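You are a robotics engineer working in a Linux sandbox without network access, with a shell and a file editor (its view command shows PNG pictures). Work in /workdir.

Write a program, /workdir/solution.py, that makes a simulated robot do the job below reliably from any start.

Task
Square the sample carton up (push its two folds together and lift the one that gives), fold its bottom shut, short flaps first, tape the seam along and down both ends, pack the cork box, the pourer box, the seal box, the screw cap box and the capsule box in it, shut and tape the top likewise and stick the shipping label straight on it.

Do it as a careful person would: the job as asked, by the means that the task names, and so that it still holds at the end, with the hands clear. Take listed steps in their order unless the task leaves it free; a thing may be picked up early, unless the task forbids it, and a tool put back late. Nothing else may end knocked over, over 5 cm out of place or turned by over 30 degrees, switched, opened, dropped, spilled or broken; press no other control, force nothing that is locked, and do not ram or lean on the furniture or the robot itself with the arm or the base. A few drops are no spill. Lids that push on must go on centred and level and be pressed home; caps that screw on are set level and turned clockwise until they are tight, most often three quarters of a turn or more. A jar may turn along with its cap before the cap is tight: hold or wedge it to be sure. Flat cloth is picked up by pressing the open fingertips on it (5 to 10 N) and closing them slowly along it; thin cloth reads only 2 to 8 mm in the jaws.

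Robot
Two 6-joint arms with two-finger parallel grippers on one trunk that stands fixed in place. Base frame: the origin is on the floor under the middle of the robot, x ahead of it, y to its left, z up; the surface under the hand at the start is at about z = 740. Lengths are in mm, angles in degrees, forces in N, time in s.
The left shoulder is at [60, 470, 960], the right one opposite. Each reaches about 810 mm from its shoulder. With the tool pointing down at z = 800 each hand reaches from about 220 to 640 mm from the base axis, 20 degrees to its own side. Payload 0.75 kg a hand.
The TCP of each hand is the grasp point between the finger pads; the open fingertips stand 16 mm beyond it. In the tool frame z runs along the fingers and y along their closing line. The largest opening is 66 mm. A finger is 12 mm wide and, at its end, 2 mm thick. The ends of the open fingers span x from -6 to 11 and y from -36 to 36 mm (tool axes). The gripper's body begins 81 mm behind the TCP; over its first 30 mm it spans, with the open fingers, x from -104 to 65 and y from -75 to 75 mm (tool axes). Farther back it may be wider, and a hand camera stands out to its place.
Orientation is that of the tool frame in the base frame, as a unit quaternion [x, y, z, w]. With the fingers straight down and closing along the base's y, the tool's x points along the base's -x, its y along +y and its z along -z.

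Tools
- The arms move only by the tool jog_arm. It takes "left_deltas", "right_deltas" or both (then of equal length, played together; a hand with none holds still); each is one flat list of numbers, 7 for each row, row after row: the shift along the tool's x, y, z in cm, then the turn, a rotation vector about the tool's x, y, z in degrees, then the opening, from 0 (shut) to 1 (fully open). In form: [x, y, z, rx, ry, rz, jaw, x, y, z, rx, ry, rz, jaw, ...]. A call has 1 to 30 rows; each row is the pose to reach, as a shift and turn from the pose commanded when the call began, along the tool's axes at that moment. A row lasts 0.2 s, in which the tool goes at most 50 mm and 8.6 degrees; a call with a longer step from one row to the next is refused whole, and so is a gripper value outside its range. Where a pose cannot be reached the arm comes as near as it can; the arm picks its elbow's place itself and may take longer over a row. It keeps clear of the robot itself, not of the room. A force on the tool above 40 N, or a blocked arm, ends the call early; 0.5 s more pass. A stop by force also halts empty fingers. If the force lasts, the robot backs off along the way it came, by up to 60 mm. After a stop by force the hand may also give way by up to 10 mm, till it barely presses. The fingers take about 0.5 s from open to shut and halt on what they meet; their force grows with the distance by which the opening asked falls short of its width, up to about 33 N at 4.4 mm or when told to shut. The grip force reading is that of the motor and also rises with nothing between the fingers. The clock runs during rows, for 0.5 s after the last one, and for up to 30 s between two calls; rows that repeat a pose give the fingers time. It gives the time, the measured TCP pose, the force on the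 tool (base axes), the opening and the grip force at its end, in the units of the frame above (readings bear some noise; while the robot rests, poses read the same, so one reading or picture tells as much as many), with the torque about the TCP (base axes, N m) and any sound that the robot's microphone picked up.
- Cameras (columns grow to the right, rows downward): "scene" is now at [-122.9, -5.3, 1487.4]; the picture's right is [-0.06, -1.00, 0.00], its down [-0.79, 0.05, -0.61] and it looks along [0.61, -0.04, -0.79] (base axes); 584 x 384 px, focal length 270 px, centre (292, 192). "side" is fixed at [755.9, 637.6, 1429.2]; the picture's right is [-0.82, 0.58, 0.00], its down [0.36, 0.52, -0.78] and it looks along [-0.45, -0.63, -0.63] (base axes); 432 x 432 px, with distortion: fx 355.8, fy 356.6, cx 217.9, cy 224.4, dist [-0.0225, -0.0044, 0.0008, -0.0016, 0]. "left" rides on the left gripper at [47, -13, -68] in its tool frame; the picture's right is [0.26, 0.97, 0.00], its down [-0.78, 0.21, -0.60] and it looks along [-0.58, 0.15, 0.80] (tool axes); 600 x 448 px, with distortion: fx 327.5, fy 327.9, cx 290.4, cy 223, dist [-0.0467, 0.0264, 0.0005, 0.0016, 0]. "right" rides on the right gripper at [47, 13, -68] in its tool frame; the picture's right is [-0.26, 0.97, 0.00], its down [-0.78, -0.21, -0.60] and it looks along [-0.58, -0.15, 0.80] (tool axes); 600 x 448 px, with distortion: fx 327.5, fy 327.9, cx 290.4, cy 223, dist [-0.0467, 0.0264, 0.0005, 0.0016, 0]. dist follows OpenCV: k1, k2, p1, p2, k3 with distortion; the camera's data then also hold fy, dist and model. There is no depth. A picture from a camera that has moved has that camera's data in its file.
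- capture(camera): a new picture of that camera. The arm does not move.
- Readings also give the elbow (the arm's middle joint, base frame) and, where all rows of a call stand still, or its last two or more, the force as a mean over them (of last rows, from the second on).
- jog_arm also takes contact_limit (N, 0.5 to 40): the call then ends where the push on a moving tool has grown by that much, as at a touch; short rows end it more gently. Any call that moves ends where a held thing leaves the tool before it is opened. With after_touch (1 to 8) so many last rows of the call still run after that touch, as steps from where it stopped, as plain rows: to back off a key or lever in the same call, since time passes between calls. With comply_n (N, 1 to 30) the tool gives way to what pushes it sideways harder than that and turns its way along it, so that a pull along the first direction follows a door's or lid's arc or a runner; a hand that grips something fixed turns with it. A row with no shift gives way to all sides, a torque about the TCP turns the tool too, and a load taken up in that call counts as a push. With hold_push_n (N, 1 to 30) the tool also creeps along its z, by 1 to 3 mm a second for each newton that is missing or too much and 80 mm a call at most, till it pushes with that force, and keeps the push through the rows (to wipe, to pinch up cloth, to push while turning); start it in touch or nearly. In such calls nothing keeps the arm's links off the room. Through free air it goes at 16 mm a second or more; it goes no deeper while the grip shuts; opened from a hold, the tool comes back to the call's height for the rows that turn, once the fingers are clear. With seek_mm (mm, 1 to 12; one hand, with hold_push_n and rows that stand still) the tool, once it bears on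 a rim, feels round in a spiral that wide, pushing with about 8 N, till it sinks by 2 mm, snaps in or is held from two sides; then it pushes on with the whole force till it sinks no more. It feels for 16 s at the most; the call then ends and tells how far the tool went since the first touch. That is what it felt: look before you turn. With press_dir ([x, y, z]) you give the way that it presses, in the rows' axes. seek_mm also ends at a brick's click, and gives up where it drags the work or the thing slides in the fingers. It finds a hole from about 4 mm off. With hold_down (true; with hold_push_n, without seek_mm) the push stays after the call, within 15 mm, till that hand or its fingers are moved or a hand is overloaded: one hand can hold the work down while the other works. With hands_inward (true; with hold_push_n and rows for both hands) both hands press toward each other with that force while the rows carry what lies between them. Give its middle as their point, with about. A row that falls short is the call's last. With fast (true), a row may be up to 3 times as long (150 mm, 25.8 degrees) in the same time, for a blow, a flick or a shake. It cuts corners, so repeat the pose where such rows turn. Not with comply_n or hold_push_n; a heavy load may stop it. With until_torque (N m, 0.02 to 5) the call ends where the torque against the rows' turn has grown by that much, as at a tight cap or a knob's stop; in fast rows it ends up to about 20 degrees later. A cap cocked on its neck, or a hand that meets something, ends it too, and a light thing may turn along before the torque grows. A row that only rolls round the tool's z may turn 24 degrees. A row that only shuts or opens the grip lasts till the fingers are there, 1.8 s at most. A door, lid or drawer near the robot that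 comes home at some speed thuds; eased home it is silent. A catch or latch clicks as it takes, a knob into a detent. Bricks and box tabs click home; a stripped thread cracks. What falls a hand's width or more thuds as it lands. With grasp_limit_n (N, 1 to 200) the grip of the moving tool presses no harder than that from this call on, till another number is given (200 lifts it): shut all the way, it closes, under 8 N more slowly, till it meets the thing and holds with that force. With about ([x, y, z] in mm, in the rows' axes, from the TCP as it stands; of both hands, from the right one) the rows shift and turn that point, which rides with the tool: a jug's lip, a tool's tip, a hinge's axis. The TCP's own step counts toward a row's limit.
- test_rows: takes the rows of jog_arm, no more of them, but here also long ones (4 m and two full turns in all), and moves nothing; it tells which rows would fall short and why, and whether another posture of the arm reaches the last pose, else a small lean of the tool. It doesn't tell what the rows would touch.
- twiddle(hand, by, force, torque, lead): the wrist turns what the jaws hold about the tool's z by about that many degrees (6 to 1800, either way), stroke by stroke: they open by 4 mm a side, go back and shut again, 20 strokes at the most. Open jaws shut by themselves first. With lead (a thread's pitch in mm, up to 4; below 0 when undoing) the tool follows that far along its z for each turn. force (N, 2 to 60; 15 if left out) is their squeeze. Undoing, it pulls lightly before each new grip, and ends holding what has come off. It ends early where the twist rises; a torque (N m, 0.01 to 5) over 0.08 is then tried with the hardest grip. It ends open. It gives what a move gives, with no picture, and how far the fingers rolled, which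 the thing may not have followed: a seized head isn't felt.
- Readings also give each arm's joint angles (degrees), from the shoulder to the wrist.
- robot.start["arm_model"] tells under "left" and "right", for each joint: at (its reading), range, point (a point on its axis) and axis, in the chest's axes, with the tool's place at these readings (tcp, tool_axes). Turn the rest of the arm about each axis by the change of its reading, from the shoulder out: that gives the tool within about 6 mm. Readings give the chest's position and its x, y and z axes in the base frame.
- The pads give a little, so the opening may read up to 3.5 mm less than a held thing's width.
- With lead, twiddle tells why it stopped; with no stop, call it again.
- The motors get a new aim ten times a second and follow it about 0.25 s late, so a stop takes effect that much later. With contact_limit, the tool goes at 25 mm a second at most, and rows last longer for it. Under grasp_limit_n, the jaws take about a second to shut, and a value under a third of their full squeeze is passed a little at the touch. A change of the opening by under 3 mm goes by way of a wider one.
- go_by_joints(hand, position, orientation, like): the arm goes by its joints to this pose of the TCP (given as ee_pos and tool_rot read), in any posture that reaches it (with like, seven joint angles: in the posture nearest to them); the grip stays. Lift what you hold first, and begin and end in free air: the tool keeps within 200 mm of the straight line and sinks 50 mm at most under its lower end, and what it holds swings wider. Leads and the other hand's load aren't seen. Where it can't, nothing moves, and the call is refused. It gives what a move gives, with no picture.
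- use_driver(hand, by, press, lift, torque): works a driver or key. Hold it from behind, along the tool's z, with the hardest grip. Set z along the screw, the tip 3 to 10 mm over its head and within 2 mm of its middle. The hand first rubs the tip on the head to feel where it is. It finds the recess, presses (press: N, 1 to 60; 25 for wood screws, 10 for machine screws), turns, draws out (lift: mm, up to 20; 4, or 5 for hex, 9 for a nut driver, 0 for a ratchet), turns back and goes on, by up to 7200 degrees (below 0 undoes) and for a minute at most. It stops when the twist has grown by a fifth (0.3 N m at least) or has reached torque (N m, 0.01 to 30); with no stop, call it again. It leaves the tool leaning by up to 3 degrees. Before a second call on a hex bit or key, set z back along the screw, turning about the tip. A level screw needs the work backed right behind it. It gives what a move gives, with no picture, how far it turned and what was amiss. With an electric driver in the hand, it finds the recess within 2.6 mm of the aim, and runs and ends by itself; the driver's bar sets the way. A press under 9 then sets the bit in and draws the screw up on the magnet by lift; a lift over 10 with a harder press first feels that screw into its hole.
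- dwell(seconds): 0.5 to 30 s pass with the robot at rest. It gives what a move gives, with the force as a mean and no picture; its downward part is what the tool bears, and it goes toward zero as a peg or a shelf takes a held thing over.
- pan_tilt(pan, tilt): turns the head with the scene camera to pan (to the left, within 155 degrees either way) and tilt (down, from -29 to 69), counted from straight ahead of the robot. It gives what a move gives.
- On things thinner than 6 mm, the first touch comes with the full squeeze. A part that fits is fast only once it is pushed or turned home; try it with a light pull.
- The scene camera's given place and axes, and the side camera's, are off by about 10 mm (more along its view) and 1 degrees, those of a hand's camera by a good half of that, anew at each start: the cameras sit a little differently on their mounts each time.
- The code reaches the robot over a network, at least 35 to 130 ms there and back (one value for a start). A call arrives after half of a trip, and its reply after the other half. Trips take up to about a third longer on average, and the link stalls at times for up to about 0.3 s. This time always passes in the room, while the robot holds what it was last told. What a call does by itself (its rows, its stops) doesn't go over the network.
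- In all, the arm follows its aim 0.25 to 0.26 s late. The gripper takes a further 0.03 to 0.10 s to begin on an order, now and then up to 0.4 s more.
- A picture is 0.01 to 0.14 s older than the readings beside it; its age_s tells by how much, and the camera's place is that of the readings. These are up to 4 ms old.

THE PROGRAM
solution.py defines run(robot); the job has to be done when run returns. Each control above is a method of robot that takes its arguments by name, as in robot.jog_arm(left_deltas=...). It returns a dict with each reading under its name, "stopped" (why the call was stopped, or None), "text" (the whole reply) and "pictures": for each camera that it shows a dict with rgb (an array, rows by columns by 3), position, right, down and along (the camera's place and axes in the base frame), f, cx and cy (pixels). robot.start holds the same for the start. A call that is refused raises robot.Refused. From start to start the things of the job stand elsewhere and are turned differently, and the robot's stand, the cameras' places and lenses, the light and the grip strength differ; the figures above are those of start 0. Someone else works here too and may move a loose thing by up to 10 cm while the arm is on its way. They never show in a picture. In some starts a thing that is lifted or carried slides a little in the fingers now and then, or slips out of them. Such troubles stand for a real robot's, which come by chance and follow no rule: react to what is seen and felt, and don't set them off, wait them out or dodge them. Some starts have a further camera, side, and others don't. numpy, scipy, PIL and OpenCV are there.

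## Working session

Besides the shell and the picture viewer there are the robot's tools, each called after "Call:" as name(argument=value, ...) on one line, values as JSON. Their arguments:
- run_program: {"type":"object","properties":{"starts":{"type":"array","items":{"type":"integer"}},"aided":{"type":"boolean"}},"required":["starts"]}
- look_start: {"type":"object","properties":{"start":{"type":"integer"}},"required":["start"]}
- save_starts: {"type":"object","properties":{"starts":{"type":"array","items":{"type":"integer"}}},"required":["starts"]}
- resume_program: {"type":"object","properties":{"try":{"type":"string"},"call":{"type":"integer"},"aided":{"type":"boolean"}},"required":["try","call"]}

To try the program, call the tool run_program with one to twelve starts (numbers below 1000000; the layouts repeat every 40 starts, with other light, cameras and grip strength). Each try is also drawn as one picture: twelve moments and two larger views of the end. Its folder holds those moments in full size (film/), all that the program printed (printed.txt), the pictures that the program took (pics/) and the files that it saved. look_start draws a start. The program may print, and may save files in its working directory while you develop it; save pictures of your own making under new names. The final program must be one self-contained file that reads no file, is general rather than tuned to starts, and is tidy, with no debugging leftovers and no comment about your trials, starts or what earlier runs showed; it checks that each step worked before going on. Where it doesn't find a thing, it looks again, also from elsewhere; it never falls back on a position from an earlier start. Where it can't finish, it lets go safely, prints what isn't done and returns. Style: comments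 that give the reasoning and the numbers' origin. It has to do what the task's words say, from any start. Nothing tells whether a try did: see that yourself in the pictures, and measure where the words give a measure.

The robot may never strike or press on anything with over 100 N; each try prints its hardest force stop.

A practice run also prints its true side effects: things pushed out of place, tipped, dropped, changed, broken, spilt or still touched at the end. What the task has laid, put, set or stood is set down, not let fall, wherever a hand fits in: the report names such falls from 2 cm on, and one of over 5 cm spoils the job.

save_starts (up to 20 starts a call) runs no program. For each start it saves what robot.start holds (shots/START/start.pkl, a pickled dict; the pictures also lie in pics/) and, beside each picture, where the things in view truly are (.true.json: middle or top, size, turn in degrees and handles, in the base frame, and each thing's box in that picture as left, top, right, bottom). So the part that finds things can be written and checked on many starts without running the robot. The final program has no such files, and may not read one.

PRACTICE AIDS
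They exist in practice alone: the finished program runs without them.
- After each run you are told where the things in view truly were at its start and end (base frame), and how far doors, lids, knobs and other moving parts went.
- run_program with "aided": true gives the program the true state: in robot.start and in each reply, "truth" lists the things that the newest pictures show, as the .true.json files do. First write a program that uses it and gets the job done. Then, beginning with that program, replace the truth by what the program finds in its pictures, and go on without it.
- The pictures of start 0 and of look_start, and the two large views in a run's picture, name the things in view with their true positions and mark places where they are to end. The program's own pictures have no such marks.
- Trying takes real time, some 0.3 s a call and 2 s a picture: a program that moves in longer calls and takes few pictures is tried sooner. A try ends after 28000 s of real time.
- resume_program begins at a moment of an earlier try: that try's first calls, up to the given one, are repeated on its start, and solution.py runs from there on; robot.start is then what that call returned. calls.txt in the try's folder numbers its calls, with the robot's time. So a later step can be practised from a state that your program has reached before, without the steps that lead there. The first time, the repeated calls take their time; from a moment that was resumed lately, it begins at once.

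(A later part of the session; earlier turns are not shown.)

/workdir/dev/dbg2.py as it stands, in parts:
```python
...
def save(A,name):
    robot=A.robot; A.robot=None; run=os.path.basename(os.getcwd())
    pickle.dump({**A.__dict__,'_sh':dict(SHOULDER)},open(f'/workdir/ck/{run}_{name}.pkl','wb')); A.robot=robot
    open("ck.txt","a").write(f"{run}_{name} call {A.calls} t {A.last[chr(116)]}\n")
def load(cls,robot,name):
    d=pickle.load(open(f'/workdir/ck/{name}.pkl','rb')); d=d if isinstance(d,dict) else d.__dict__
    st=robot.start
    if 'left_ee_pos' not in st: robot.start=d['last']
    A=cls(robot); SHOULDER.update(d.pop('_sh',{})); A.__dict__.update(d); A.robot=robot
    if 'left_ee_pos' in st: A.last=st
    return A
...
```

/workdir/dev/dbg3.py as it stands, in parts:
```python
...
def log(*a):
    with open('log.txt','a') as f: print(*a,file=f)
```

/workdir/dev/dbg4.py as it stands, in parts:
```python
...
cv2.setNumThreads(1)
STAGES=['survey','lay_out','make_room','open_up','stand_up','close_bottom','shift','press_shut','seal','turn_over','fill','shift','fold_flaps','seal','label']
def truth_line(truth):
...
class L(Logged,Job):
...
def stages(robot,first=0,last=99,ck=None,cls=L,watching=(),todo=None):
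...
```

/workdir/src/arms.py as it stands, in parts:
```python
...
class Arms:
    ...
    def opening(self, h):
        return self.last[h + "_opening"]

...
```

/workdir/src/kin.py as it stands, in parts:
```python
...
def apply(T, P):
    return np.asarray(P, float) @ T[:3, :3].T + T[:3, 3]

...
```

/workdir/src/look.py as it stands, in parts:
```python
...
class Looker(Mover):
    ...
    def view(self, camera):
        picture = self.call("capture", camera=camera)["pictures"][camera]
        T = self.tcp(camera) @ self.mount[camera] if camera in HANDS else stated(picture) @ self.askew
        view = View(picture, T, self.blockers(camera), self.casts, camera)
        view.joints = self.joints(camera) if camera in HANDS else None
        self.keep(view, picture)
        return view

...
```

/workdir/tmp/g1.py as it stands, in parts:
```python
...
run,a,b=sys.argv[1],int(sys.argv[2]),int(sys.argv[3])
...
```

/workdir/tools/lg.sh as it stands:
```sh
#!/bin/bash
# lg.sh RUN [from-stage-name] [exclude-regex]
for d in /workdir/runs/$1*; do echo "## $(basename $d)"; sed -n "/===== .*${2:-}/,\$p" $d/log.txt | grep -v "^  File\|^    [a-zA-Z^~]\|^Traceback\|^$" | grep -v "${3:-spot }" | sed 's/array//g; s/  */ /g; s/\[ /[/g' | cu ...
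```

```bash
cd /workdir; W=230 tools/lg.sh 074_start10 | head -70
```

```text
## 074_start10
248 ===== 8 seal t 393.2 cpu 1
251 v1 carton [371.2 -195.8 -46.5 0. 90.1 90. 90.1 91.1] 90.6
251 true c[373, -196, 876] yaw -46.1 tilt 0.1 th 89.8 [90, 90, 90, 90]
260 v5 gun in hand [39.2 -196.1 0.7] 50.9
260 true gun off [-0.2 -0.6 -2.9] opening 21.8 11.7
263 v7 gun in hand [39. -196.2 0.2] 47.5
263 true gun off [0.3 0.2 -2.6] opening 21.6 32.5
268 v9 gun in hand [34.1 -201.3 -0.4] 36.3
268 true gun off [6.9 1.7 -2.8] opening 21.6 32.9
269 watch near 152 -55 lag [-1. 1. 1.] bias [0. 0. 0.] lF[1,-2,-10][-1,2,-2] rF[0,0,0][0,-1,-1] c[373, -196, 876] yaw -46.2 tilt 0.1 th 89.8 [90, 90, 90, 90]
270 REPLY None ['heard: rip']
271 watch wall 136 -40 lag [-3. 2. -7.] bias [-1. 1. 1.] lF[1,-3,-10][-2,1,-1] rF[-5,9,-1][0,-5,6] c[372, -196, 877] yaw -46.3 tilt 0.3 th 89.8 [90, 90, 90, 90]
273 watch wall 136 -12 lag [-2. 1. -3.] bias [-1. 2. -5.] lF[2,-3,-11][-2,2,-2] rF[-5,9,-1][-1,-5,8] c[372, -196, 877] yaw -46.1 tilt 0.4 th 89.7 [90, 90, 90, 90]
274 REPLY None ['heard: rip, rip']
276 v14 gun in hand [42.4 -201.1 0.2] 34.1
276 true gun off [7.5 -1.8 -4.8] opening 21.8 33.1
277 watch over 108 24 lag [17. -6. 4.] bias [-1. 3. -8.] lF[1,-3,-10][-1,2,-2] rF[0,0,0][-9,14,4] c[373, -196, 876] yaw -46.1 tilt 0.1 th 89.7 [90, 90, 90, 90]
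278 REPLY None ['heard: rip']
280 v17 gun in hand [38.3 -210. -0.1] 26.4
280 true gun off [8. 2.8 -5.1] opening 21.8 33.4
281 watch top 80 14 lag [-1. 1. -2.] bias [13. -2. -5.] lF[1,-2,-10][-1,2,-2] rF[1,2,-11][-8,9,7] c[373, -196, 876] yaw -46.1 tilt 0.1 th 89.7 [90, 90, 90, 90]
282 REPLY None ['heard: rip, rip']
284 v20 gun in hand [35.6 -210.2 -1. ] 24.3
284 true gun off [7.8 2.7 -6. ] opening 21.8 33.1
285 watch top 40 14 lag [-0. 2. -0.] bias [12. -1. -5.] lF[1,-2,-10][-1,2,-2] rF[1,2,-11][-8,8,5] c[373, -196, 876] yaw -46.1 tilt 0.1 th 89.7 [90, 90, 90, 90]
286 REPLY None ['heard: rip']
288 v23 gun in hand [38.9 -211.1 -1. ] 27.3
288 true gun off [7.9 2.9 -6.5] opening 22.1 33.4
289 watch top -15 14 lag [1. 0. 0.] bias [12. 1. -5.] lF[1,-2,-10][-1,2,-2] rF[1,2,-10][-9,9,5] c[373, -196, 876] yaw -46.1 tilt 0.1 th 89.7 [90, 90, 90, 90]
290 v24 steady the carton (-70, -60, 35, 180) 17.8
295 REPLY None ['heard: rip, rip']
297 v26 gun in hand [26.4 -197.5 -0.8] 22.4
297 true gun off [7.5 3.4 -7.5] opening 22.1 32.5
298 watch top -65 14 lag [-2. -6. -3.] bias [12. 1. -5.] lF[1,-2,-11][0,1,1] rF[-1,1,-10][-3,11,8] c[374, -195, 876] yaw -46.1 tilt 0.0 th 89.7 [90, 90, 90, 90]
301 v29 gun in hand [55. -192. -3.9] 25.9
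301 true gun off [4.5 -3.4 -7. ] opening 22.1 33.1
302 watch top -112 14 lag [-12. -3. -3.] bias [11. -4. -5.] lF[1,-2,-11][0,1,1] rF[-2,1,-10][5,4,8] c[374, -195, 876] yaw -46.1 tilt 0.1 th 89.7 [90, 90, 90, 90]
303 REPLY None ['heard: rip']
305 v32 gun in hand [42.5 -203. -2. ] 36.4
305 true gun off [6.3 -2.5 -6.9] opening 21.6 32.7
306 watch round -146 -10 lag [-1. 5. 10.] bias [2. -6. -5.] lF[1,-2,-11][0,1,1] rF[-1,0,0][0,2,-5] c[374, -195, 876] yaw -46.1 tilt 0.1 th 89.7 [90, 90, 90, 90]
307 REPLY None ['heard: rip']
308 watch wall -136 -35 lag [-6. 9. -1.] bias [1. -2. 3.] lF[1,-2,-11][0,1,1] rF[6,-4,-1][-1,-8,-2] c[374, -195, 876] yaw -46.1 tilt 0.1 th 89.7 [90, 90, 90, 90]
310 watch wall -136 -62 lag [-6. 2. -0.] bias [1. 5. 3.] lF[1,-2,-11][0,1,1] rF[6,-4,-2][-2,-8,-2] c[374, -195, 876] yaw -46.1 tilt 0.1 th 89.7 [90, 90, 90, 90]
311 REPLY None ['heard: snap']
313 v37 gun in hand [26.8 -194.4 2. ] 17.1
313 true gun off [7.8 3.3 -4.3] opening 22.7 33.4
314 watch cut -230 -30 lag [-1. -7. -4.] bias [1. 7. 2.] lF[1,-2,-11][0,1,1] rF[0,0,0][1,0,1] c[374, -195, 876] yaw -46.1 tilt 0.1 th 89.7 [90, 90, 90, 90]
316 REPLY stopped in row 25 (right hand): the held thing left the tool; the commanded pose is now the measured one ['heard: thud']
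 ~~~~~~~~~~~~~~~^^
arms.Stuck: the right arm met something on its way: stopped in row 25 (right hand): the held thing left the tool; the commanded pose is now the measured one
```

View /workdir/runs/074_start10/film.png

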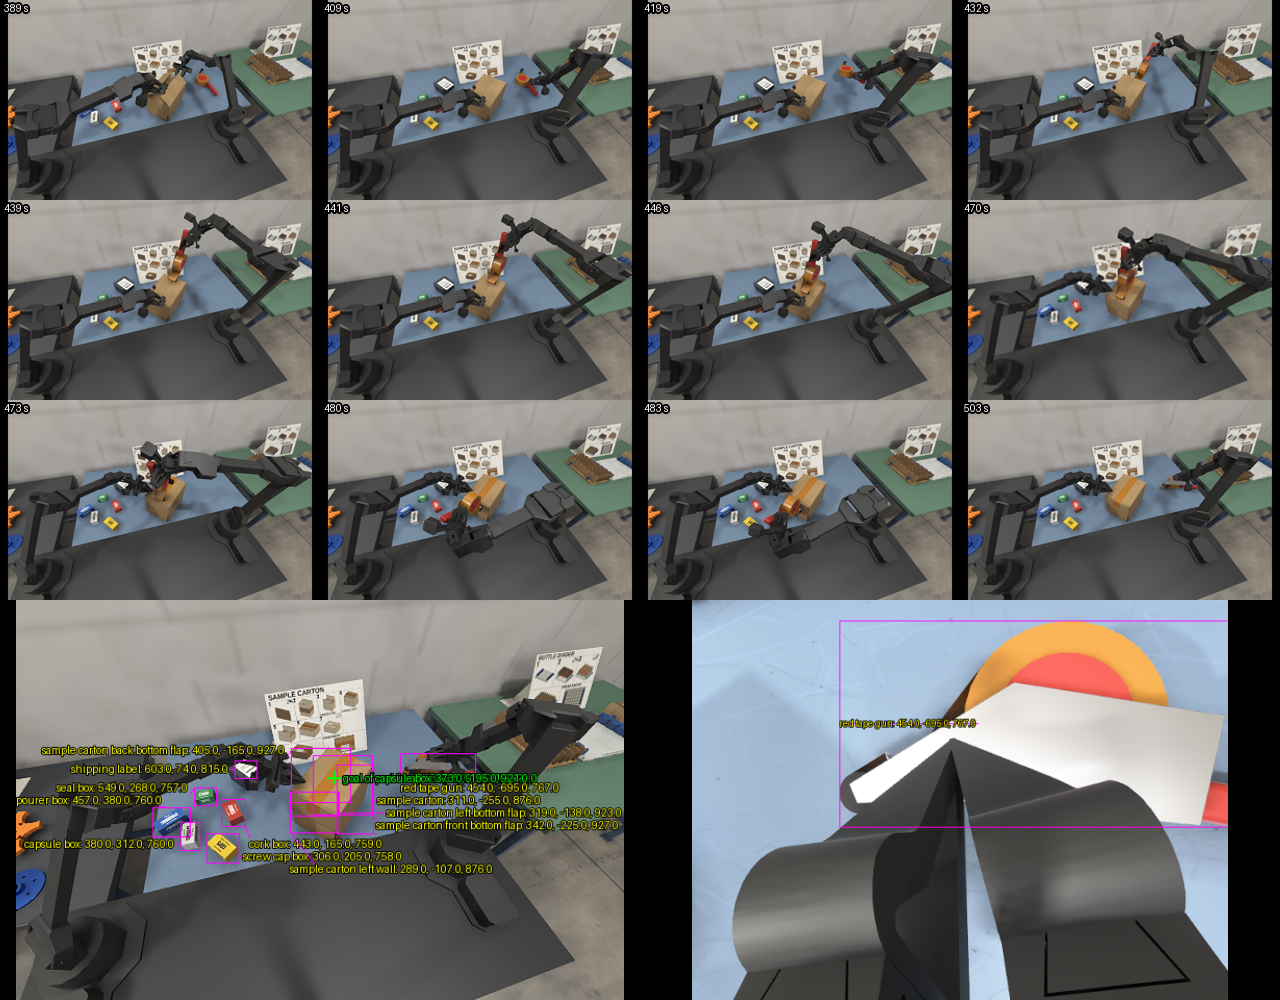

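```bash
cd /workdir; export OMP_NUM_THREADS=1 OPENBLAS_NUM_THREADS=1; cat tmp/g1.py; cat dev/off.py; cat dev/dbg3.py; ls runs/074_start10 | head -60; ls runs/074_start10/film
```

```text
import sys; sys.path[:0]=['/workdir/src','/workdir/dev']
from job import *
import pickle,glob
np.set_printoptions(precision=1,suppress=True,linewidth=220,legacy='1.25')
run,a,b=sys.argv[1],int(sys.argv[2]),int(sys.argv[3])
fs=sorted(glob.glob(f'/workdir/runs/{run}/view_*.pkl'))
ims=[]
for f in fs[a:b]:
    d=pickle.load(open(f,'rb')); g=[t for t in d['truth'] if 'gun' in t['name']]; SHOULDER.update(d['sh'])
    T=fk('right',q_of('right',d['last']['right_joint angles'])+d['offset']['right'])
    print(f[-7:-4],d['n'],d['cam'],d['last']['right_opening'],g and (g[0]['centre'],g[0]['yaw'],g[0].get('tilt'),'in gun frame',apply(GUN_HUNG@inv(T),g[0]['centre'])-[-142,-52,0]),d['where'].get('gun'))
    if f[-7:-4] in sys.argv[4:]: ims.append(cv2.resize(d['pic']['rgb'][30:300,170:470,::-1],None,fx=1.6,fy=1.6,interpolation=cv2.INTER_CUBIC))
if ims: cv2.imwrite('/workdir/tmp/a.png',np.vstack([np.hstack(ims[:len(ims)//2]),np.hstack(ims[len(ims)//2:])]))
"""offline replay of logged views"""
import sys; sys.path[:0]=['/workdir/src','/workdir/tools','/workdir/dev']
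from look import *
import look, pickle, glob, time
np.set_printoptions(precision=2,suppress=True,linewidth=200)
PAL=np.array([(255,0,255),(0,0,0),(110,110,110),(120,150,200),(255,255,255),(190,150,100),(255,128,0),(255,0,0),(255,255,0),(0,200,0),(0,0,255)],np.uint8)
def logs(run): return [pickle.load(open(f,'rb')) for f in sorted(glob.glob(f'/workdir/runs/{run}/view_*.pkl'))]
class Fake:
    def __init__(s,L): s.L=L; s.start={**L[0]['last'],'pictures':{}}
def looker(L,cls=None):
    cls=cls or Looker
    A=cls.__new__(cls); Mover.__init__(A,Fake(L)); A.casts={}; A.where={}; A.carton=None; A.askew=np.eye(4); A.mount=dict(L[0]['mount']); SHOULDER.update(RATED_SHOULDER); return A
def replay(A,l,own=False):
    if own: A.offset=dict(l['offset']); SHOULDER.update(l['sh']); A.mount=dict(l['mount']); A.askew=l['askew']; A.casts=dict(l["casts"]); A.where=dict(l.get("where",{})); A.things=dict(l.get("things",{})); A.carton=l.get("carton")
    A.last=l['last']; A.call=lambda *a,**k:{'pictures':{l['cam']:l['pic']}}
    for h in HANDS: A.goal[h]=A.joints(h)
    return A.view(l['cam'])
def truths(L): return {t['name']:t for l in L for t in (l['truth'] or [])}
def draw(v,shapes,s=1,kinds=True,reach=None):
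    im=v.rgb.astype(np.uint8)
    im=cv2.resize(np.hstack([im,PAL[v.kind]]) if kinds else im,None,fx=s,fy=s,interpolation=cv2.INTER_NEAREST)
    dot=lambda p,c:cv2.circle(im,tuple(np.round(np.clip((p+0.5)*s-0.5,-1e4,1e4)).astype(int).tolist()),1,c,-1)
    for parts in shapes:
        W,n,o=v.outline(parts)
        for p in v.project(W@np.vstack([p.corners for p in parts])): dot(p,(0,255,0))
        if reach:
            for p in v.edges(parts,reach)[2]: dot(p,(255,0,0))
    return np.ascontiguousarray(im[...,::-1])
def sheet(ims,cols,out='/workdir/tmp/a.png'):
    h=max(i.shape[0] for i in ims); w=max(i.shape[1] for i in ims); M=np.zeros((-(-len(ims)//cols)*h,cols*w,3),np.uint8)
    for k,i in enumerate(ims): M[k//cols*h:k//cols*h+i.shape[0],k%cols*w:k%cols*w+i.shape[1]]=i
    cv2.imwrite(out,M)
"""logging of views for offline work"""
import sys; sys.path[:0]=['/workdir/src','/workdir/dev']
from dbg2 import *
from look import *
class Logged:
    def call(self,name,**kw):
        r=super().call(name,**kw)
        if name=='capture': self.truth=r.get('truth')
        return r
    def keep(self,view,picture):
        i=len(glob.glob('view_*.pkl'))
        pickle.dump(dict(n=self.calls,cam=view.camera,pic=picture,last={k:v for k,v in self.last.items() if k not in('pictures','truth','text')},truth=self.truth,
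             offset=dict(self.offset),sh=dict(SHOULDER),mount=dict(self.mount),askew=self.askew,casts=dict(self.casts),carton=self.carton,where=dict(self.where),things=dict(self.things)),open(f'view_{i:03d}.pkl','wb'))
    def note(self,what,best=None,top=None):
        log(self.calls,f'v{len(glob.glob("view_*.pkl"))-1}',what,best,None if not top else round(top,1))
    def report(self,reply):
        extra=[l for l in reply["text"].split("\n") if not l.startswith(("t:","left_","left joints","right_","right joints","chest","head","stops so","stopped in"))]
        big={h:reply[h+'_force'] for h in HANDS if np.linalg.norm(reply[h+'_force'])>28}
        if big: log(self.calls,'  force',big)
        if extra or reply["stopped"]: log(self.calls,'REPLY',reply["stopped"],extra)
def log(*a):
    with open('log.txt','a') as f: print(*a,file=f)
calls.txt
film
film.png
log.txt
pics
printed.txt
solution.py
view_000.pkl
view_001.pkl
view_002.pkl
view_003.pkl
view_004.pkl
view_005.pkl
view_006.pkl
view_007.pkl
view_008.pkl
view_009.pkl
view_010.pkl
view_011.pkl
view_012.pkl
view_013.pkl
view_014.pkl
view_015.pkl
view_016.pkl
view_017.pkl
view_018.pkl
view_019.pkl
view_020.pkl
view_021.pkl
view_022.pkl
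view_023.pkl
view_024.pkl
view_025.pkl
view_026.pkl
view_027.pkl
view_028.pkl
view_029.pkl
view_030.pkl
view_031.pkl
view_032.pkl
view_033.pkl
view_034.pkl
view_035.pkl
view_036.pkl
view_037.pkl
view_038.pkl
00_389s.png
01_409s.png
02_419s.png
03_432s.png
04_439s.png
05_441s.png
06_446s.png
07_470s.png
08_473s.png
09_480s.png
10_483s.png
11_503s.png
```

```bash
cd /workdir; export OMP_NUM_THREADS=1 OPENBLAS_NUM_THREADS=1; python tmp/g1.py 074_start10 0 40 | cut -c1-200; python - <<'E'
import pickle,cv2,numpy as np
ims=[]
for i in (5,7,9,14,17,26,32,37):
    d=pickle.load(open(f'/workdir/runs/074_start10/view_{i:03d}.pkl','rb')) if 0 else None
E
python - <<'E'
import sys; sys.path[:0]=['/workdir/src','/workdir/dev']
from job import *
import pickle
ims=[]
for i in (5,9,14,17,26,29,32,37):
    d=pickle.load(open(f'/workdir/runs/074_start10/view_{i:03d}.pkl','rb'))
    im=cv2.resize(d['pic']['rgb'][...,::-1],(400,299)).copy(); cv2.putText(im,f"{i} {d['cam']}",(5,20),0,0.6,(0,255,0),2); ims.append(im)
cv2.imwrite('/workdir/tmp/a.png',np.vstack([np.hstack(ims[:4]),np.hstack(ims[4:])]))
d=pickle.load(open(f'/workdir/runs/074_start10/view_005.pkl','rb'))
print([t for t in d['truth'] if 'gun' in t['name']])
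E
```

```text
000 250 right 16.0 [] [ 639.2 -634.4    3.6]
001 251 scene 16.0 [] [ 639.2 -634.4    3.6]
002 254 scene 52.9 ([497.0, -590.0, 769.0], 4.0, 0, 'in gun frame', array([13.7, -0.8, 45.8])) [ 639.2 -634.4    3.6]
003 255 right 52.9 ([497.0, -590.0, 769.0], 4.0, 0, 'in gun frame', array([13.7, -0.8, 45.8])) [ 639.2 -634.4    3.6]
004 259 scene 21.8 ([499.0, -593.0, 872.0], 3.0, 12, 'in gun frame', array([ 1.8, -0.8, -2.9])) None
005 260 right 21.8 ([499.0, -593.0, 872.0], 3.0, 12, 'in gun frame', array([ 1.8, -0.8, -2.9])) None
006 262 scene 21.6 ([500.0, -594.0, 873.0], 3.0, 12, 'in gun frame', array([ 2.2, -0.2, -2.6])) None
007 263 right 21.6 ([500.0, -594.0, 873.0], 3.0, 12, 'in gun frame', array([ 2.2, -0.2, -2.6])) None
008 267 scene 21.6 ([564.0, -404.0, 932.0], 131.0, 91, 'in gun frame', array([ 8.5,  1.6, -3.6])) None
009 268 right 21.6 ([564.0, -404.0, 932.0], 131.0, 91, 'in gun frame', array([ 8.5,  1.6, -3.6])) None
010 269 scene 21.6 ([564.0, -404.0, 932.0], 131.0, 91, 'in gun frame', array([ 8.5,  1.6, -3.6])) None
011 271 scene 23.5 ([552.0, -396.0, 954.0], 130.0, 94, 'in gun frame', array([ 7.3, -4.5, -3.5])) None
012 273 scene 23.5 ([553.0, -396.0, 976.0], 130.0, 94, 'in gun frame', array([ 7.5, -5.1, -3.6])) None
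013 275 scene 21.8 ([484.0, -314.0, 1070.0], 126.0, 91, 'in gun frame', array([ 9.8, -1.9, -5.4])) None
014 276 right 21.8 ([484.0, -314.0, 1070.0], 126.0, 91, 'in gun frame', array([ 9.8, -1.9, -5.4])) None
015 277 scene 21.8 ([483.0, -314.0, 1070.0], 126.0, 91, 'in gun frame', array([ 9.9, -1.3, -6.1])) None
016 279 scene 21.8 ([455.0, -297.0, 1074.0], 120.0, 92, 'in gun frame', array([10.2,  2.6, -5.4])) None
017 280 right 21.8 ([455.0, -297.0, 1074.0], 120.0, 92, 'in gun frame', array([10.2,  2.6, -5.4])) None
018 281 scene 21.8 ([455.0, -297.0, 1074.0], 120.0, 92, 'in gun frame', array([10.2,  2.6, -5.4])) None
019 283 scene 21.8 ([427.0, -268.0, 1073.0], 128.0, 90, 'in gun frame', array([ 9.4,  2.8, -6.6])) None
020 284 right 21.8 ([427.0, -268.0, 1073.0], 128.0, 90, 'in gun frame', array([ 9.4,  2.8, -6.6])) None
021 285 scene 21.8 ([427.0, -268.0, 1073.0], 128.0, 90, 'in gun frame', array([ 9.4,  2.8, -6.6])) None
022 287 scene 22.1 ([389.0, -227.0, 1072.0], 131.0, 90, 'in gun frame', array([10. ,  2.9, -6.8])) None
023 288 right 22.1 ([389.0, -227.0, 1072.0], 131.0, 90, 'in gun frame', array([10. ,  2.9, -6.8])) None
024 289 scene 22.1 ([389.0, -227.0, 1072.0], 131.0, 90, 'in gun frame', array([10. ,  2.9, -6.8])) None
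025 296 scene 22.1 ([342.0, -173.0, 1082.0], -73.0, 90, 'in gun frame', array([ 9.3,  3.5, -7.9])) None
026 297 right 22.1 ([342.0, -173.0, 1082.0], -74.0, 90, 'in gun frame', array([ 9.3,  3.5, -7.9])) None
027 298 scene 22.1 ([342.0, -173.0, 1082.0], -74.0, 90, 'in gun frame', array([ 9.3,  3.5, -7.9])) None
028 300 scene 22.1 ([298.0, -128.0, 1090.0], -46.0, 90, 'in gun frame', array([ 6.2, -3.5, -7.6])) None
029 301 right 22.1 ([298.0, -128.0, 1090.0], -46.0, 90, 'in gun frame', array([ 6.2, -3.5, -7.6])) None
030 302 scene 22.1 ([298.0, -128.0, 1090.0], -46.0, 90, 'in gun frame', array([ 6.2, -3.5, -7.6])) None
031 304 scene 21.6 ([203.0, -37.0, 1024.0], -49.0, 91, 'in gun frame', array([ 8. , -2.2, -7.5])) None
032 305 right 21.6 ([203.0, -37.0, 1024.0], -49.0, 91, 'in gun frame', array([ 8. , -2.2, -7.5])) None
033 306 scene 21.6 ([203.0, -37.0, 1024.0], -49.0, 91, 'in gun frame', array([ 8. , -2.2, -7.5])) None
034 308 scene 22.7 ([212.0, -44.0, 1004.0], -47.0, 89, 'in gun frame', array([10.1,  3.4, -4.8])) None
035 310 scene 22.7 ([217.0, -40.0, 976.0], -47.0, 89, 'in gun frame', array([10.6,  3.5, -4.7])) None
036 312 scene 22.7 ([202.0, -14.0, 1042.0], -45.0, 90, 'in gun frame', array([ 9.5,  3.4, -4.9])) None
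037 313 right 22.7 ([202.0, -14.0, 1042.0], -45.0, 90, 'in gun frame', array([ 9.5,  3.4, -4.9])) None
038 314 scene 22.7 ([201.0, -14.0, 1042.0], -45.0, 90, 'in gun frame', array([ 9.2,  4. , -5.6])) None
[{'name': 'red tape gun', 'centre': [499.0, -593.0, 872.0], 'size': [307.0, 125.0, 58.0], 'yaw': 3.0, 'tilt': 12, 'foot_top_z': [812.0, 932.0], 'handles': [[409.0, -616.0, 891.0]]}]
```

View /workdir/tmp/a.png

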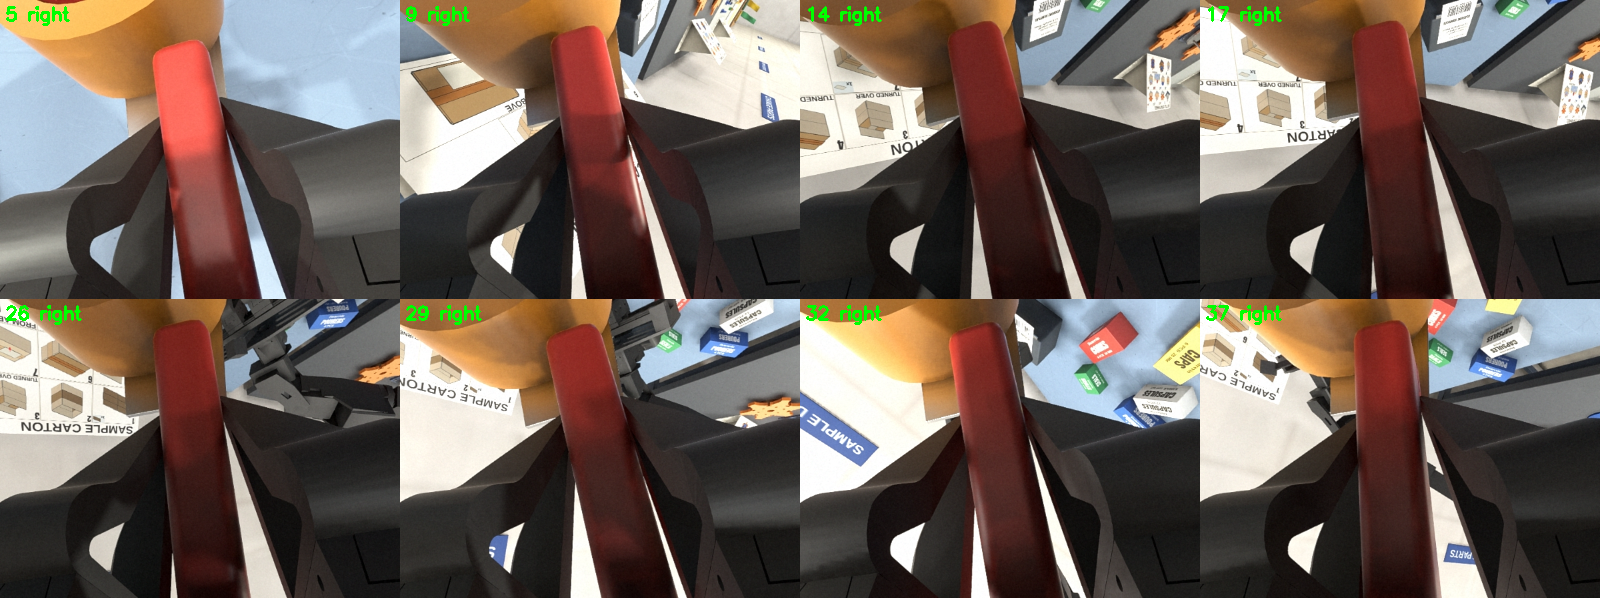

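```bash
cd /workdir; tail -8 runs/074_start10/calls.txt; cat > solution.py <<'E'
import sys; sys.path.insert(0,'/workdir/dev')
from dbg4 import *
class E(L):
    slow=False
    def play(s,paths,jaws=None,hold=0,pushes=None,**o):
        if not s.slow or 'right' not in paths: return L.play(s,paths,jaws,hold,pushes,**o)
        P=paths['right']
        for a in range(0,len(P),4):
            r=L.play(s,{'right':P[a:a+4]},jaws,0,pushes,**o)
            s.view('right'); s.view('scene'); g=[t for t in s.truth if 'gun' in t['name']]
            T=s.tcp('right')
            log(s.calls,'row',a,'tcp',T[:3,3].round(),'down in gun',(GUN_HUNG[:3,:3]@T[:3,:3].T@-UP).round(2),g and (apply(GUN_HUNG@inv(T),g[0]['centre'])-[-142,-52,0]).round(1),g and (apply(GUN_HUNG@inv(T),g[0]['handles'][0])).round(1),s.opening('right'))
            if r: return r
    def put_gun_back(s):
        save(s,'cut'); s.slow=True
        L.put_gun_back(s); s.slow=False
def run(robot):
    stages(robot,8,9,ck='072_start10_s7',cls=E,watching=('turn_over',))
E
```

```text
313 483.2 s jog_arm
314 483.3 s capture
315 488.1 s jog_arm
316 488.1 s capture
317 488.3 s capture
318 488.5 s capture
319 496.8 s jog_arm
320 502.8 s jog_arm
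```

Call:
resume_program(try="072_start10", call=250, aided=true)

```text
start 10: the program ran to its end; ended at 583 s after 145 calls; force stops 0; side effects: none; picture: runs/075_start10/film.png
truly, at the start (base frame, mm): sample carton middle [414.0, -164.0, 742.0], turned -87.0 degrees; cork box middle [443.0, 165.0, 759.0], turned -163.0 degrees; sample carton inside top [369.0, -167.0, 828.0], turned -87.0 degrees; pourer box middle [429.0, 56.0, 760.0], turned -40.0 degrees; seal box middle [549.0, 268.0, 757.0], turned 93.0 degrees; screw cap box middle [306.0, 205.0, 758.0], turned 39.0 degrees; capsule box middle [380.0, 312.0, 760.0], turned 1.0 degrees; shipping label middle [603.0, 74.0, 815.0], turned -54.0 degrees; label feeder middle [624.0, 89.0, 777.0], turned -54.0 degrees; sample carton left bottom flap middle [322.0, -134.0, 749.0], turned to 0.0 degrees (shut 90.0, open 0.0); sample carton front bottom flap middle [320.0, -170.0, 742.0], turned to 0.0 degrees (shut 90.0, open 0.0); sample carton left wall middle [412.0, -129.0, 749.0], turned to 2.0 degrees (shut 90.0, open 0.0); sample carton left top flap middle [502.0, -124.0, 749.0], turned to 0.0 degrees (shut 90.0, open 0.0); sample carton back bottom flap middle [330.0, -339.0, 752.0], turned to 0.0 degrees (shut 90.0, open 0.0); sample carton front top flap middle [508.0, -159.0, 742.0], turned to 0.0 degrees (shut 90.0, open 0.0); sample carton back wall middle [423.0, -334.0, 752.0], turned to 178.0 degrees (shut 90.0, open 0.0)
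truly, at the end (base frame, mm): sample carton middle [435.0, -21.0, 793.0], turned -75.0 degrees; cork box middle [443.0, 165.0, 759.0], turned -163.0 degrees; sample carton inside top [351.0, -43.0, 748.0], turned -75.0 degrees; pourer box middle [457.0, 380.0, 760.0], turned 120.0 degrees; seal box middle [549.0, 268.0, 757.0], turned 93.0 degrees; screw cap box middle [306.0, 205.0, 758.0], turned 39.0 degrees; capsule box middle [380.0, 312.0, 760.0], turned 1.0 degrees; shipping label middle [603.0, 74.0, 815.0], turned -54.0 degrees; sample carton right wall middle [382.0, -161.0, 793.0], turned to 89.7 degrees (shut 90.0, open 0.0); sample carton left wall middle [320.0, 74.0, 793.0], turned to 89.7 degrees (shut 90.0, open 0.0); sample carton right top flap middle [382.0, -161.0, 882.0], turned to -0.0 degrees (shut 90.0, open 0.0); sample carton left top flap middle [320.0, 74.0, 882.0], turned to 0.0 degrees (shut 90.0, open 0.0); sample carton right bottom flap middle [371.0, -120.0, 746.0], turned to 89.7 degrees (shut 90.0, open 0.0); sample carton left bottom flap middle [332.0, 33.0, 746.0], turned to 89.7 degrees (shut 90.0, open 0.0); sample carton back bottom flap middle [309.0, -55.0, 742.0], turned to 90.0 degrees (shut 90.0, open 0.0); sample carton back wall middle [267.0, -66.0, 792.0], turned to 90.3 degrees (shut 90.0, open 0.0)
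truly, parts that move: sample carton left bottom flap turns from 90 (shut) to 0 (open) degrees: 0 at the start, 0 to 90 on the way, 89.7 at the end; sample carton front bottom flap turns from 90 (shut) to 0 (open) degrees: 0 at the start, 0 to 90.3 on the way, 89.9 at the end; sample carton left wall turns from 90 (shut) to 0 (open) degrees: 2 at the start, 2 to 89.9 on the way, 89.7 at the end; sample carton left top flap turns from 90 (shut) to 0 (open) degrees: 0 at the start, 0 to 0 on the way, 0 at the end; sample carton back bottom flap turns from 90 (shut) to 0 (open) degrees: 0 at the start, 0 to 90.3 on the way, 90 at the end; sample carton front top flap turns from 90 (shut) to 0 (open) degrees: 0 at the start, -0.5 to 0 on the way, -0.5 at the end; sample carton back wall turns from 90 (shut) to 0 (open) degrees: 178 at the start, 90.1 to 178 on the way, 90.3 at the end; sample carton right wall turns from 90 (shut) to 0 (open) degrees: 89.9 at the start, 89.7 to 89.9 on the way, 89.7 at the end
```

```bash
cd /workdir; grep -v "gun in hand\|watch [nwotrc]" runs/075_start10/log.txt | cut -c1-200 | head -60
```

```text
248 ===== 8 seal t 393.2 cpu 1
251 v1 carton [ 371.2 -196.   -46.5   -0.    90.2   90.    90.2   91.2] 93.6
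251    true c[373, -196, 876] yaw -46.1 tilt 0.1 th 89.8 [90, 90, 90, 90]
255 v3 spot gun [ 641. -633.    4.] 81.3
260    true gun off [ 3.1  0.2 -5.4] opening 21.8 12.1
263    true gun off [ 3.5  0.  -5.5] opening 21.6 32.5
268    true gun off [ 3.2  2.  -5.6] opening 21.6 32.3
270 REPLY None ['heard: rip']
271 REPLY None ['heard: rip']
273    true gun off [ 3.8 -1.1 -7.2] opening 21.8 33.4
274 REPLY None ['heard: rip']
276    true gun off [ 3.4  1.5 -7. ] opening 21.6 32.0
279    true gun off [ 3.9  1.3 -7. ] opening 21.6 32.6
280 REPLY None ['heard: snap, rip']
282    true gun off [ 3.3  1.6 -6.6] opening 21.6 32.3
283 v17 steady the carton (-70, -60, 35, 180) 17.7
288 REPLY None ['heard: rip']
290    true gun off [ 3.2  1.5 -7. ] opening 21.8 32.3
291 REPLY None ['heard: rip, rip']
293    true gun off [ 1.4 -2.8 -7.3] opening 22.1 33.1
296    true gun off [ 3.1 -1.8 -6.5] opening 21.6 32.7
299 REPLY None ['heard: snap']
301    true gun off [ 3.8  3.2 -6.3] opening 22.7 33.4
304 row 0 tcp [ 179.  -27. 1208.] down in gun [ 0.95  0.28 -0.17] [ 4.3  2.2 -6. ] [-232.1  -39.8   -2.8] 22.1
307 row 4 tcp [ 183. -104. 1312.] down in gun [ 0.94  0.08 -0.32] [ 4.   1.5 -7.2] [-232.8  -39.3   -3. ] 22.1
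310 row 8 tcp [ 202. -171. 1356.] down in gun [ 0.91 -0.13 -0.39] [ 4.5  0.9 -8.5] [-231.5  -37.7   -2. ] 21.8
313 row 12 tcp [ 264. -179. 1291.] down in gun [ 0.89 -0.42 -0.18] [ 3.3  1.6 -8.7] [-232.   -36.5   -2.3] 21.8
316 row 16 tcp [ 329. -217. 1243.] down in gun [ 0.69 -0.72  0.08] [ 4.1  1.5 -7.6] [-231.7  -36.4   -0.9] 21.6
319 row 20 tcp [ 397. -296. 1214.] down in gun [ 0.32 -0.87  0.37] [ 4.2  2.2 -7.8] [-231.4  -35.1   -1.5] 21.6
322 row 24 tcp [ 440. -427. 1190.] down in gun [-0.09 -0.74  0.66] [ 4.2  1.5 -7.6] [-231.5  -34.2   -2.4] 21.6
325 row 28 tcp [ 414. -595. 1150.] down in gun [-0.35 -0.37  0.86] [ 4.2  1.4 -6.2] [-231.2  -33.7   -0.8] 21.6
328 row 32 tcp [ 448. -616. 1024.] down in gun [-0.09 -0.21  0.97] [ 5.6  0.7 -5. ] [-230.7  -35.    -1. ] 21.6
331 row 36 tcp [ 447. -616.  896.] down in gun [ 0.17 -0.04  0.98] [ 5.2  0.2 -5.1] [-229.6  -35.5   -1.7] 21.6
334 row 40 tcp [ 442. -613.  864.] down in gun [0.23 0.01 0.97] [ 5.5 -0.2 -5.5] [-230.2  -35.3   -1.6] 21.6
337 row 0 tcp [ 445. -611.  812.] down in gun [0.23 0.   0.97] [ 5.9 -0.1 -5.8] [-230.4  -35.4   -2.1] 21.6
340 row 0 tcp [ 447. -614.  783.] down in gun [ 0.22 -0.01  0.97] [ 4.7 -1.2 -9.3] [-230.8  -36.7    2. ] 21.6
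343 row 4 tcp [ 447. -614.  768.] down in gun [ 0.22 -0.01  0.97] [  3.2  -0.  -13.5] [-230.3  -36.4    5.6] 21.6
347 row 0 tcp [ 445. -613.  825.] down in gun [0.23 0.   0.97] [17.6  0.8 43.9] [-215.3  -32.1   65.4] 46.8
349 v57 spot gun [ 647. -636.    4.] 86.6
353 v60 carton [ 371.7 -195.9  -46.1    0.3   90.    90.    89.4   91.1] 92.5
353    true c[375, -194, 876] yaw -46.2 tilt 0.1 th 89.7 [90, 90, 90, 90]
353 ===== 9 turn_over t 520.4 cpu 8
353 v60 carry the carton (0, (50, 50, 50)) 17.3
353 v60 carry the carton (0, (35, 35, 35)) 20.8
361 v63 carton [ 374.  -198.4  -45.7   -0.4   90.    90.    90.1   89.9] 62.2
361    true c[375, -194, 876] yaw -46.2 tilt 0.0 th 89.7 [90, 90, 90, 90]
372 v70 carton [ 362.2 -138.3  -88.3    0.6   90.    90.    89.6   90.1] 72.2
372    true c[364, -134, 876] yaw -89.3 tilt 0.1 th 89.7 [90, 90, 90, 90]
372 v70 carry the carton (180, (25, 0, -38)) 16.0
372 v70 carry the carton (180, (25, 0, -38)) 32.5
379 v73 carton [ 364.6 -135.7  -88.8    0.9   90.    90.    90.    90.1] 75.8
379    true c[364, -134, 876] yaw -89.3 tilt 0.1 th 89.7 [90, 90, 90, 90]
391 v80 carton [351.  -45.6 -74.   -2.7   1.3   0.2   0.   -0.5] 52.4
391    true c[351, -43, 793] yaw -75.3 tilt 0.2 th 89.7 [0, 0, 0, 0]
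```

```bash
cd /workdir; grep "watch [nwotrc]" runs/075_start10/log.txt | cut -c1-110 | head -14; python - <<'E'
import sys; sys.path[:0]=['/workdir/src','/workdir/dev']
from job import *
import pickle
ims=[]
for i in (58,59,60,61,62,63):
    d=pickle.load(open(f'/workdir/runs/075_start10/view_{i:03d}.pkl','rb'))
    im=d['pic']['rgb'][...,::-1]
    if d['cam']=='scene': im=im[100:290,190:445]
    im=cv2.resize(im,(533,398)).copy(); cv2.putText(im,f"{i} {d['cam']}",(5,20),0,0.6,(0,255,0),2); ims.append(im)
cv2.imwrite('/workdir/tmp/a.png',np.vstack([np.hstack(ims[:3]),np.hstack(ims[3:])]))
E
```

```text
268   watch near 152 -55 lag [-1.  1.  2.] bias [0. 0. 0.] lF[1,-2,-10][-1,2,-2] rF[0,0,0][0,-2,-2]
269   watch wall 136 -40 lag [-1.  1. -8.] bias [-1.  1.  2.] lF[1,-3,-10][-2,1,-1] rF[-5,8,-1][-1,-3,7]
270   watch wall 136 -12 lag [-1.  0. -3.] bias [-1.  2. -5.] lF[2,-3,-11][-3,1,-1] rF[-5,9,-1][-1,-3,9]
273   watch over 108 24 lag [17. -5.  4.] bias [-1.  2. -8.] lF[1,-2,-10][-1,2,-2] rF[0,0,0][-9,14,4]
276   watch top 80 14 lag [-3.  2.  1.] bias [13. -2. -4.] lF[1,-2,-10][-1,2,-2] rF[0,2,-10][-7,7,3]
279   watch top 40 14 lag [-1.  1.  2.] bias [10. -0. -4.] lF[1,-2,-10][-1,2,-2] rF[0,2,-10][-7,6,3]
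282   watch top -15 14 lag [ 2. -0.  2.] bias [ 9.  1. -4.] lF[1,-2,-10][-1,2,-2] rF[0,1,-9][-8,8,3]
290   watch top -65 14 lag [-3. -5.  0.] bias [11.  1. -4.] lF[1,-2,-11][1,2,1] rF[-1,1,-9][-2,9,5]
293   watch top -112 14 lag [-12.  -3.  -1.] bias [ 9. -3. -4.] lF[1,-2,-11][1,2,1] rF[-3,1,-9][6,2,5]
296   watch round -146 -10 lag [ 1.  4. 10.] bias [-1. -5. -4.] lF[1,-2,-11][1,2,1] rF[-1,0,0][1,2,-6]
297   watch wall -136 -35 lag [-7.  8. -1.] bias [ 0. -2.  4.] lF[1,-2,-11][1,2,1] rF[5,-4,-1][1,-9,-3]
298   watch wall -136 -62 lag [-7.  3.  0.] bias [0. 4. 3.] lF[1,-2,-11][1,2,1] rF[5,-3,-1][-1,-10,-3]
301   watch cut -230 -30 lag [-0. -8. -2.] bias [0. 7. 3.] lF[1,-2,-11][1,2,1] rF[-1,0,1][1,1,-1]
363   watch carrying lF[4,-1,0][-3,-6,6] rF[-6,7,1][2,-5,-2] c[378, -200, 876] yaw -46.3 tilt 0.1 th 89.7 [90,
```

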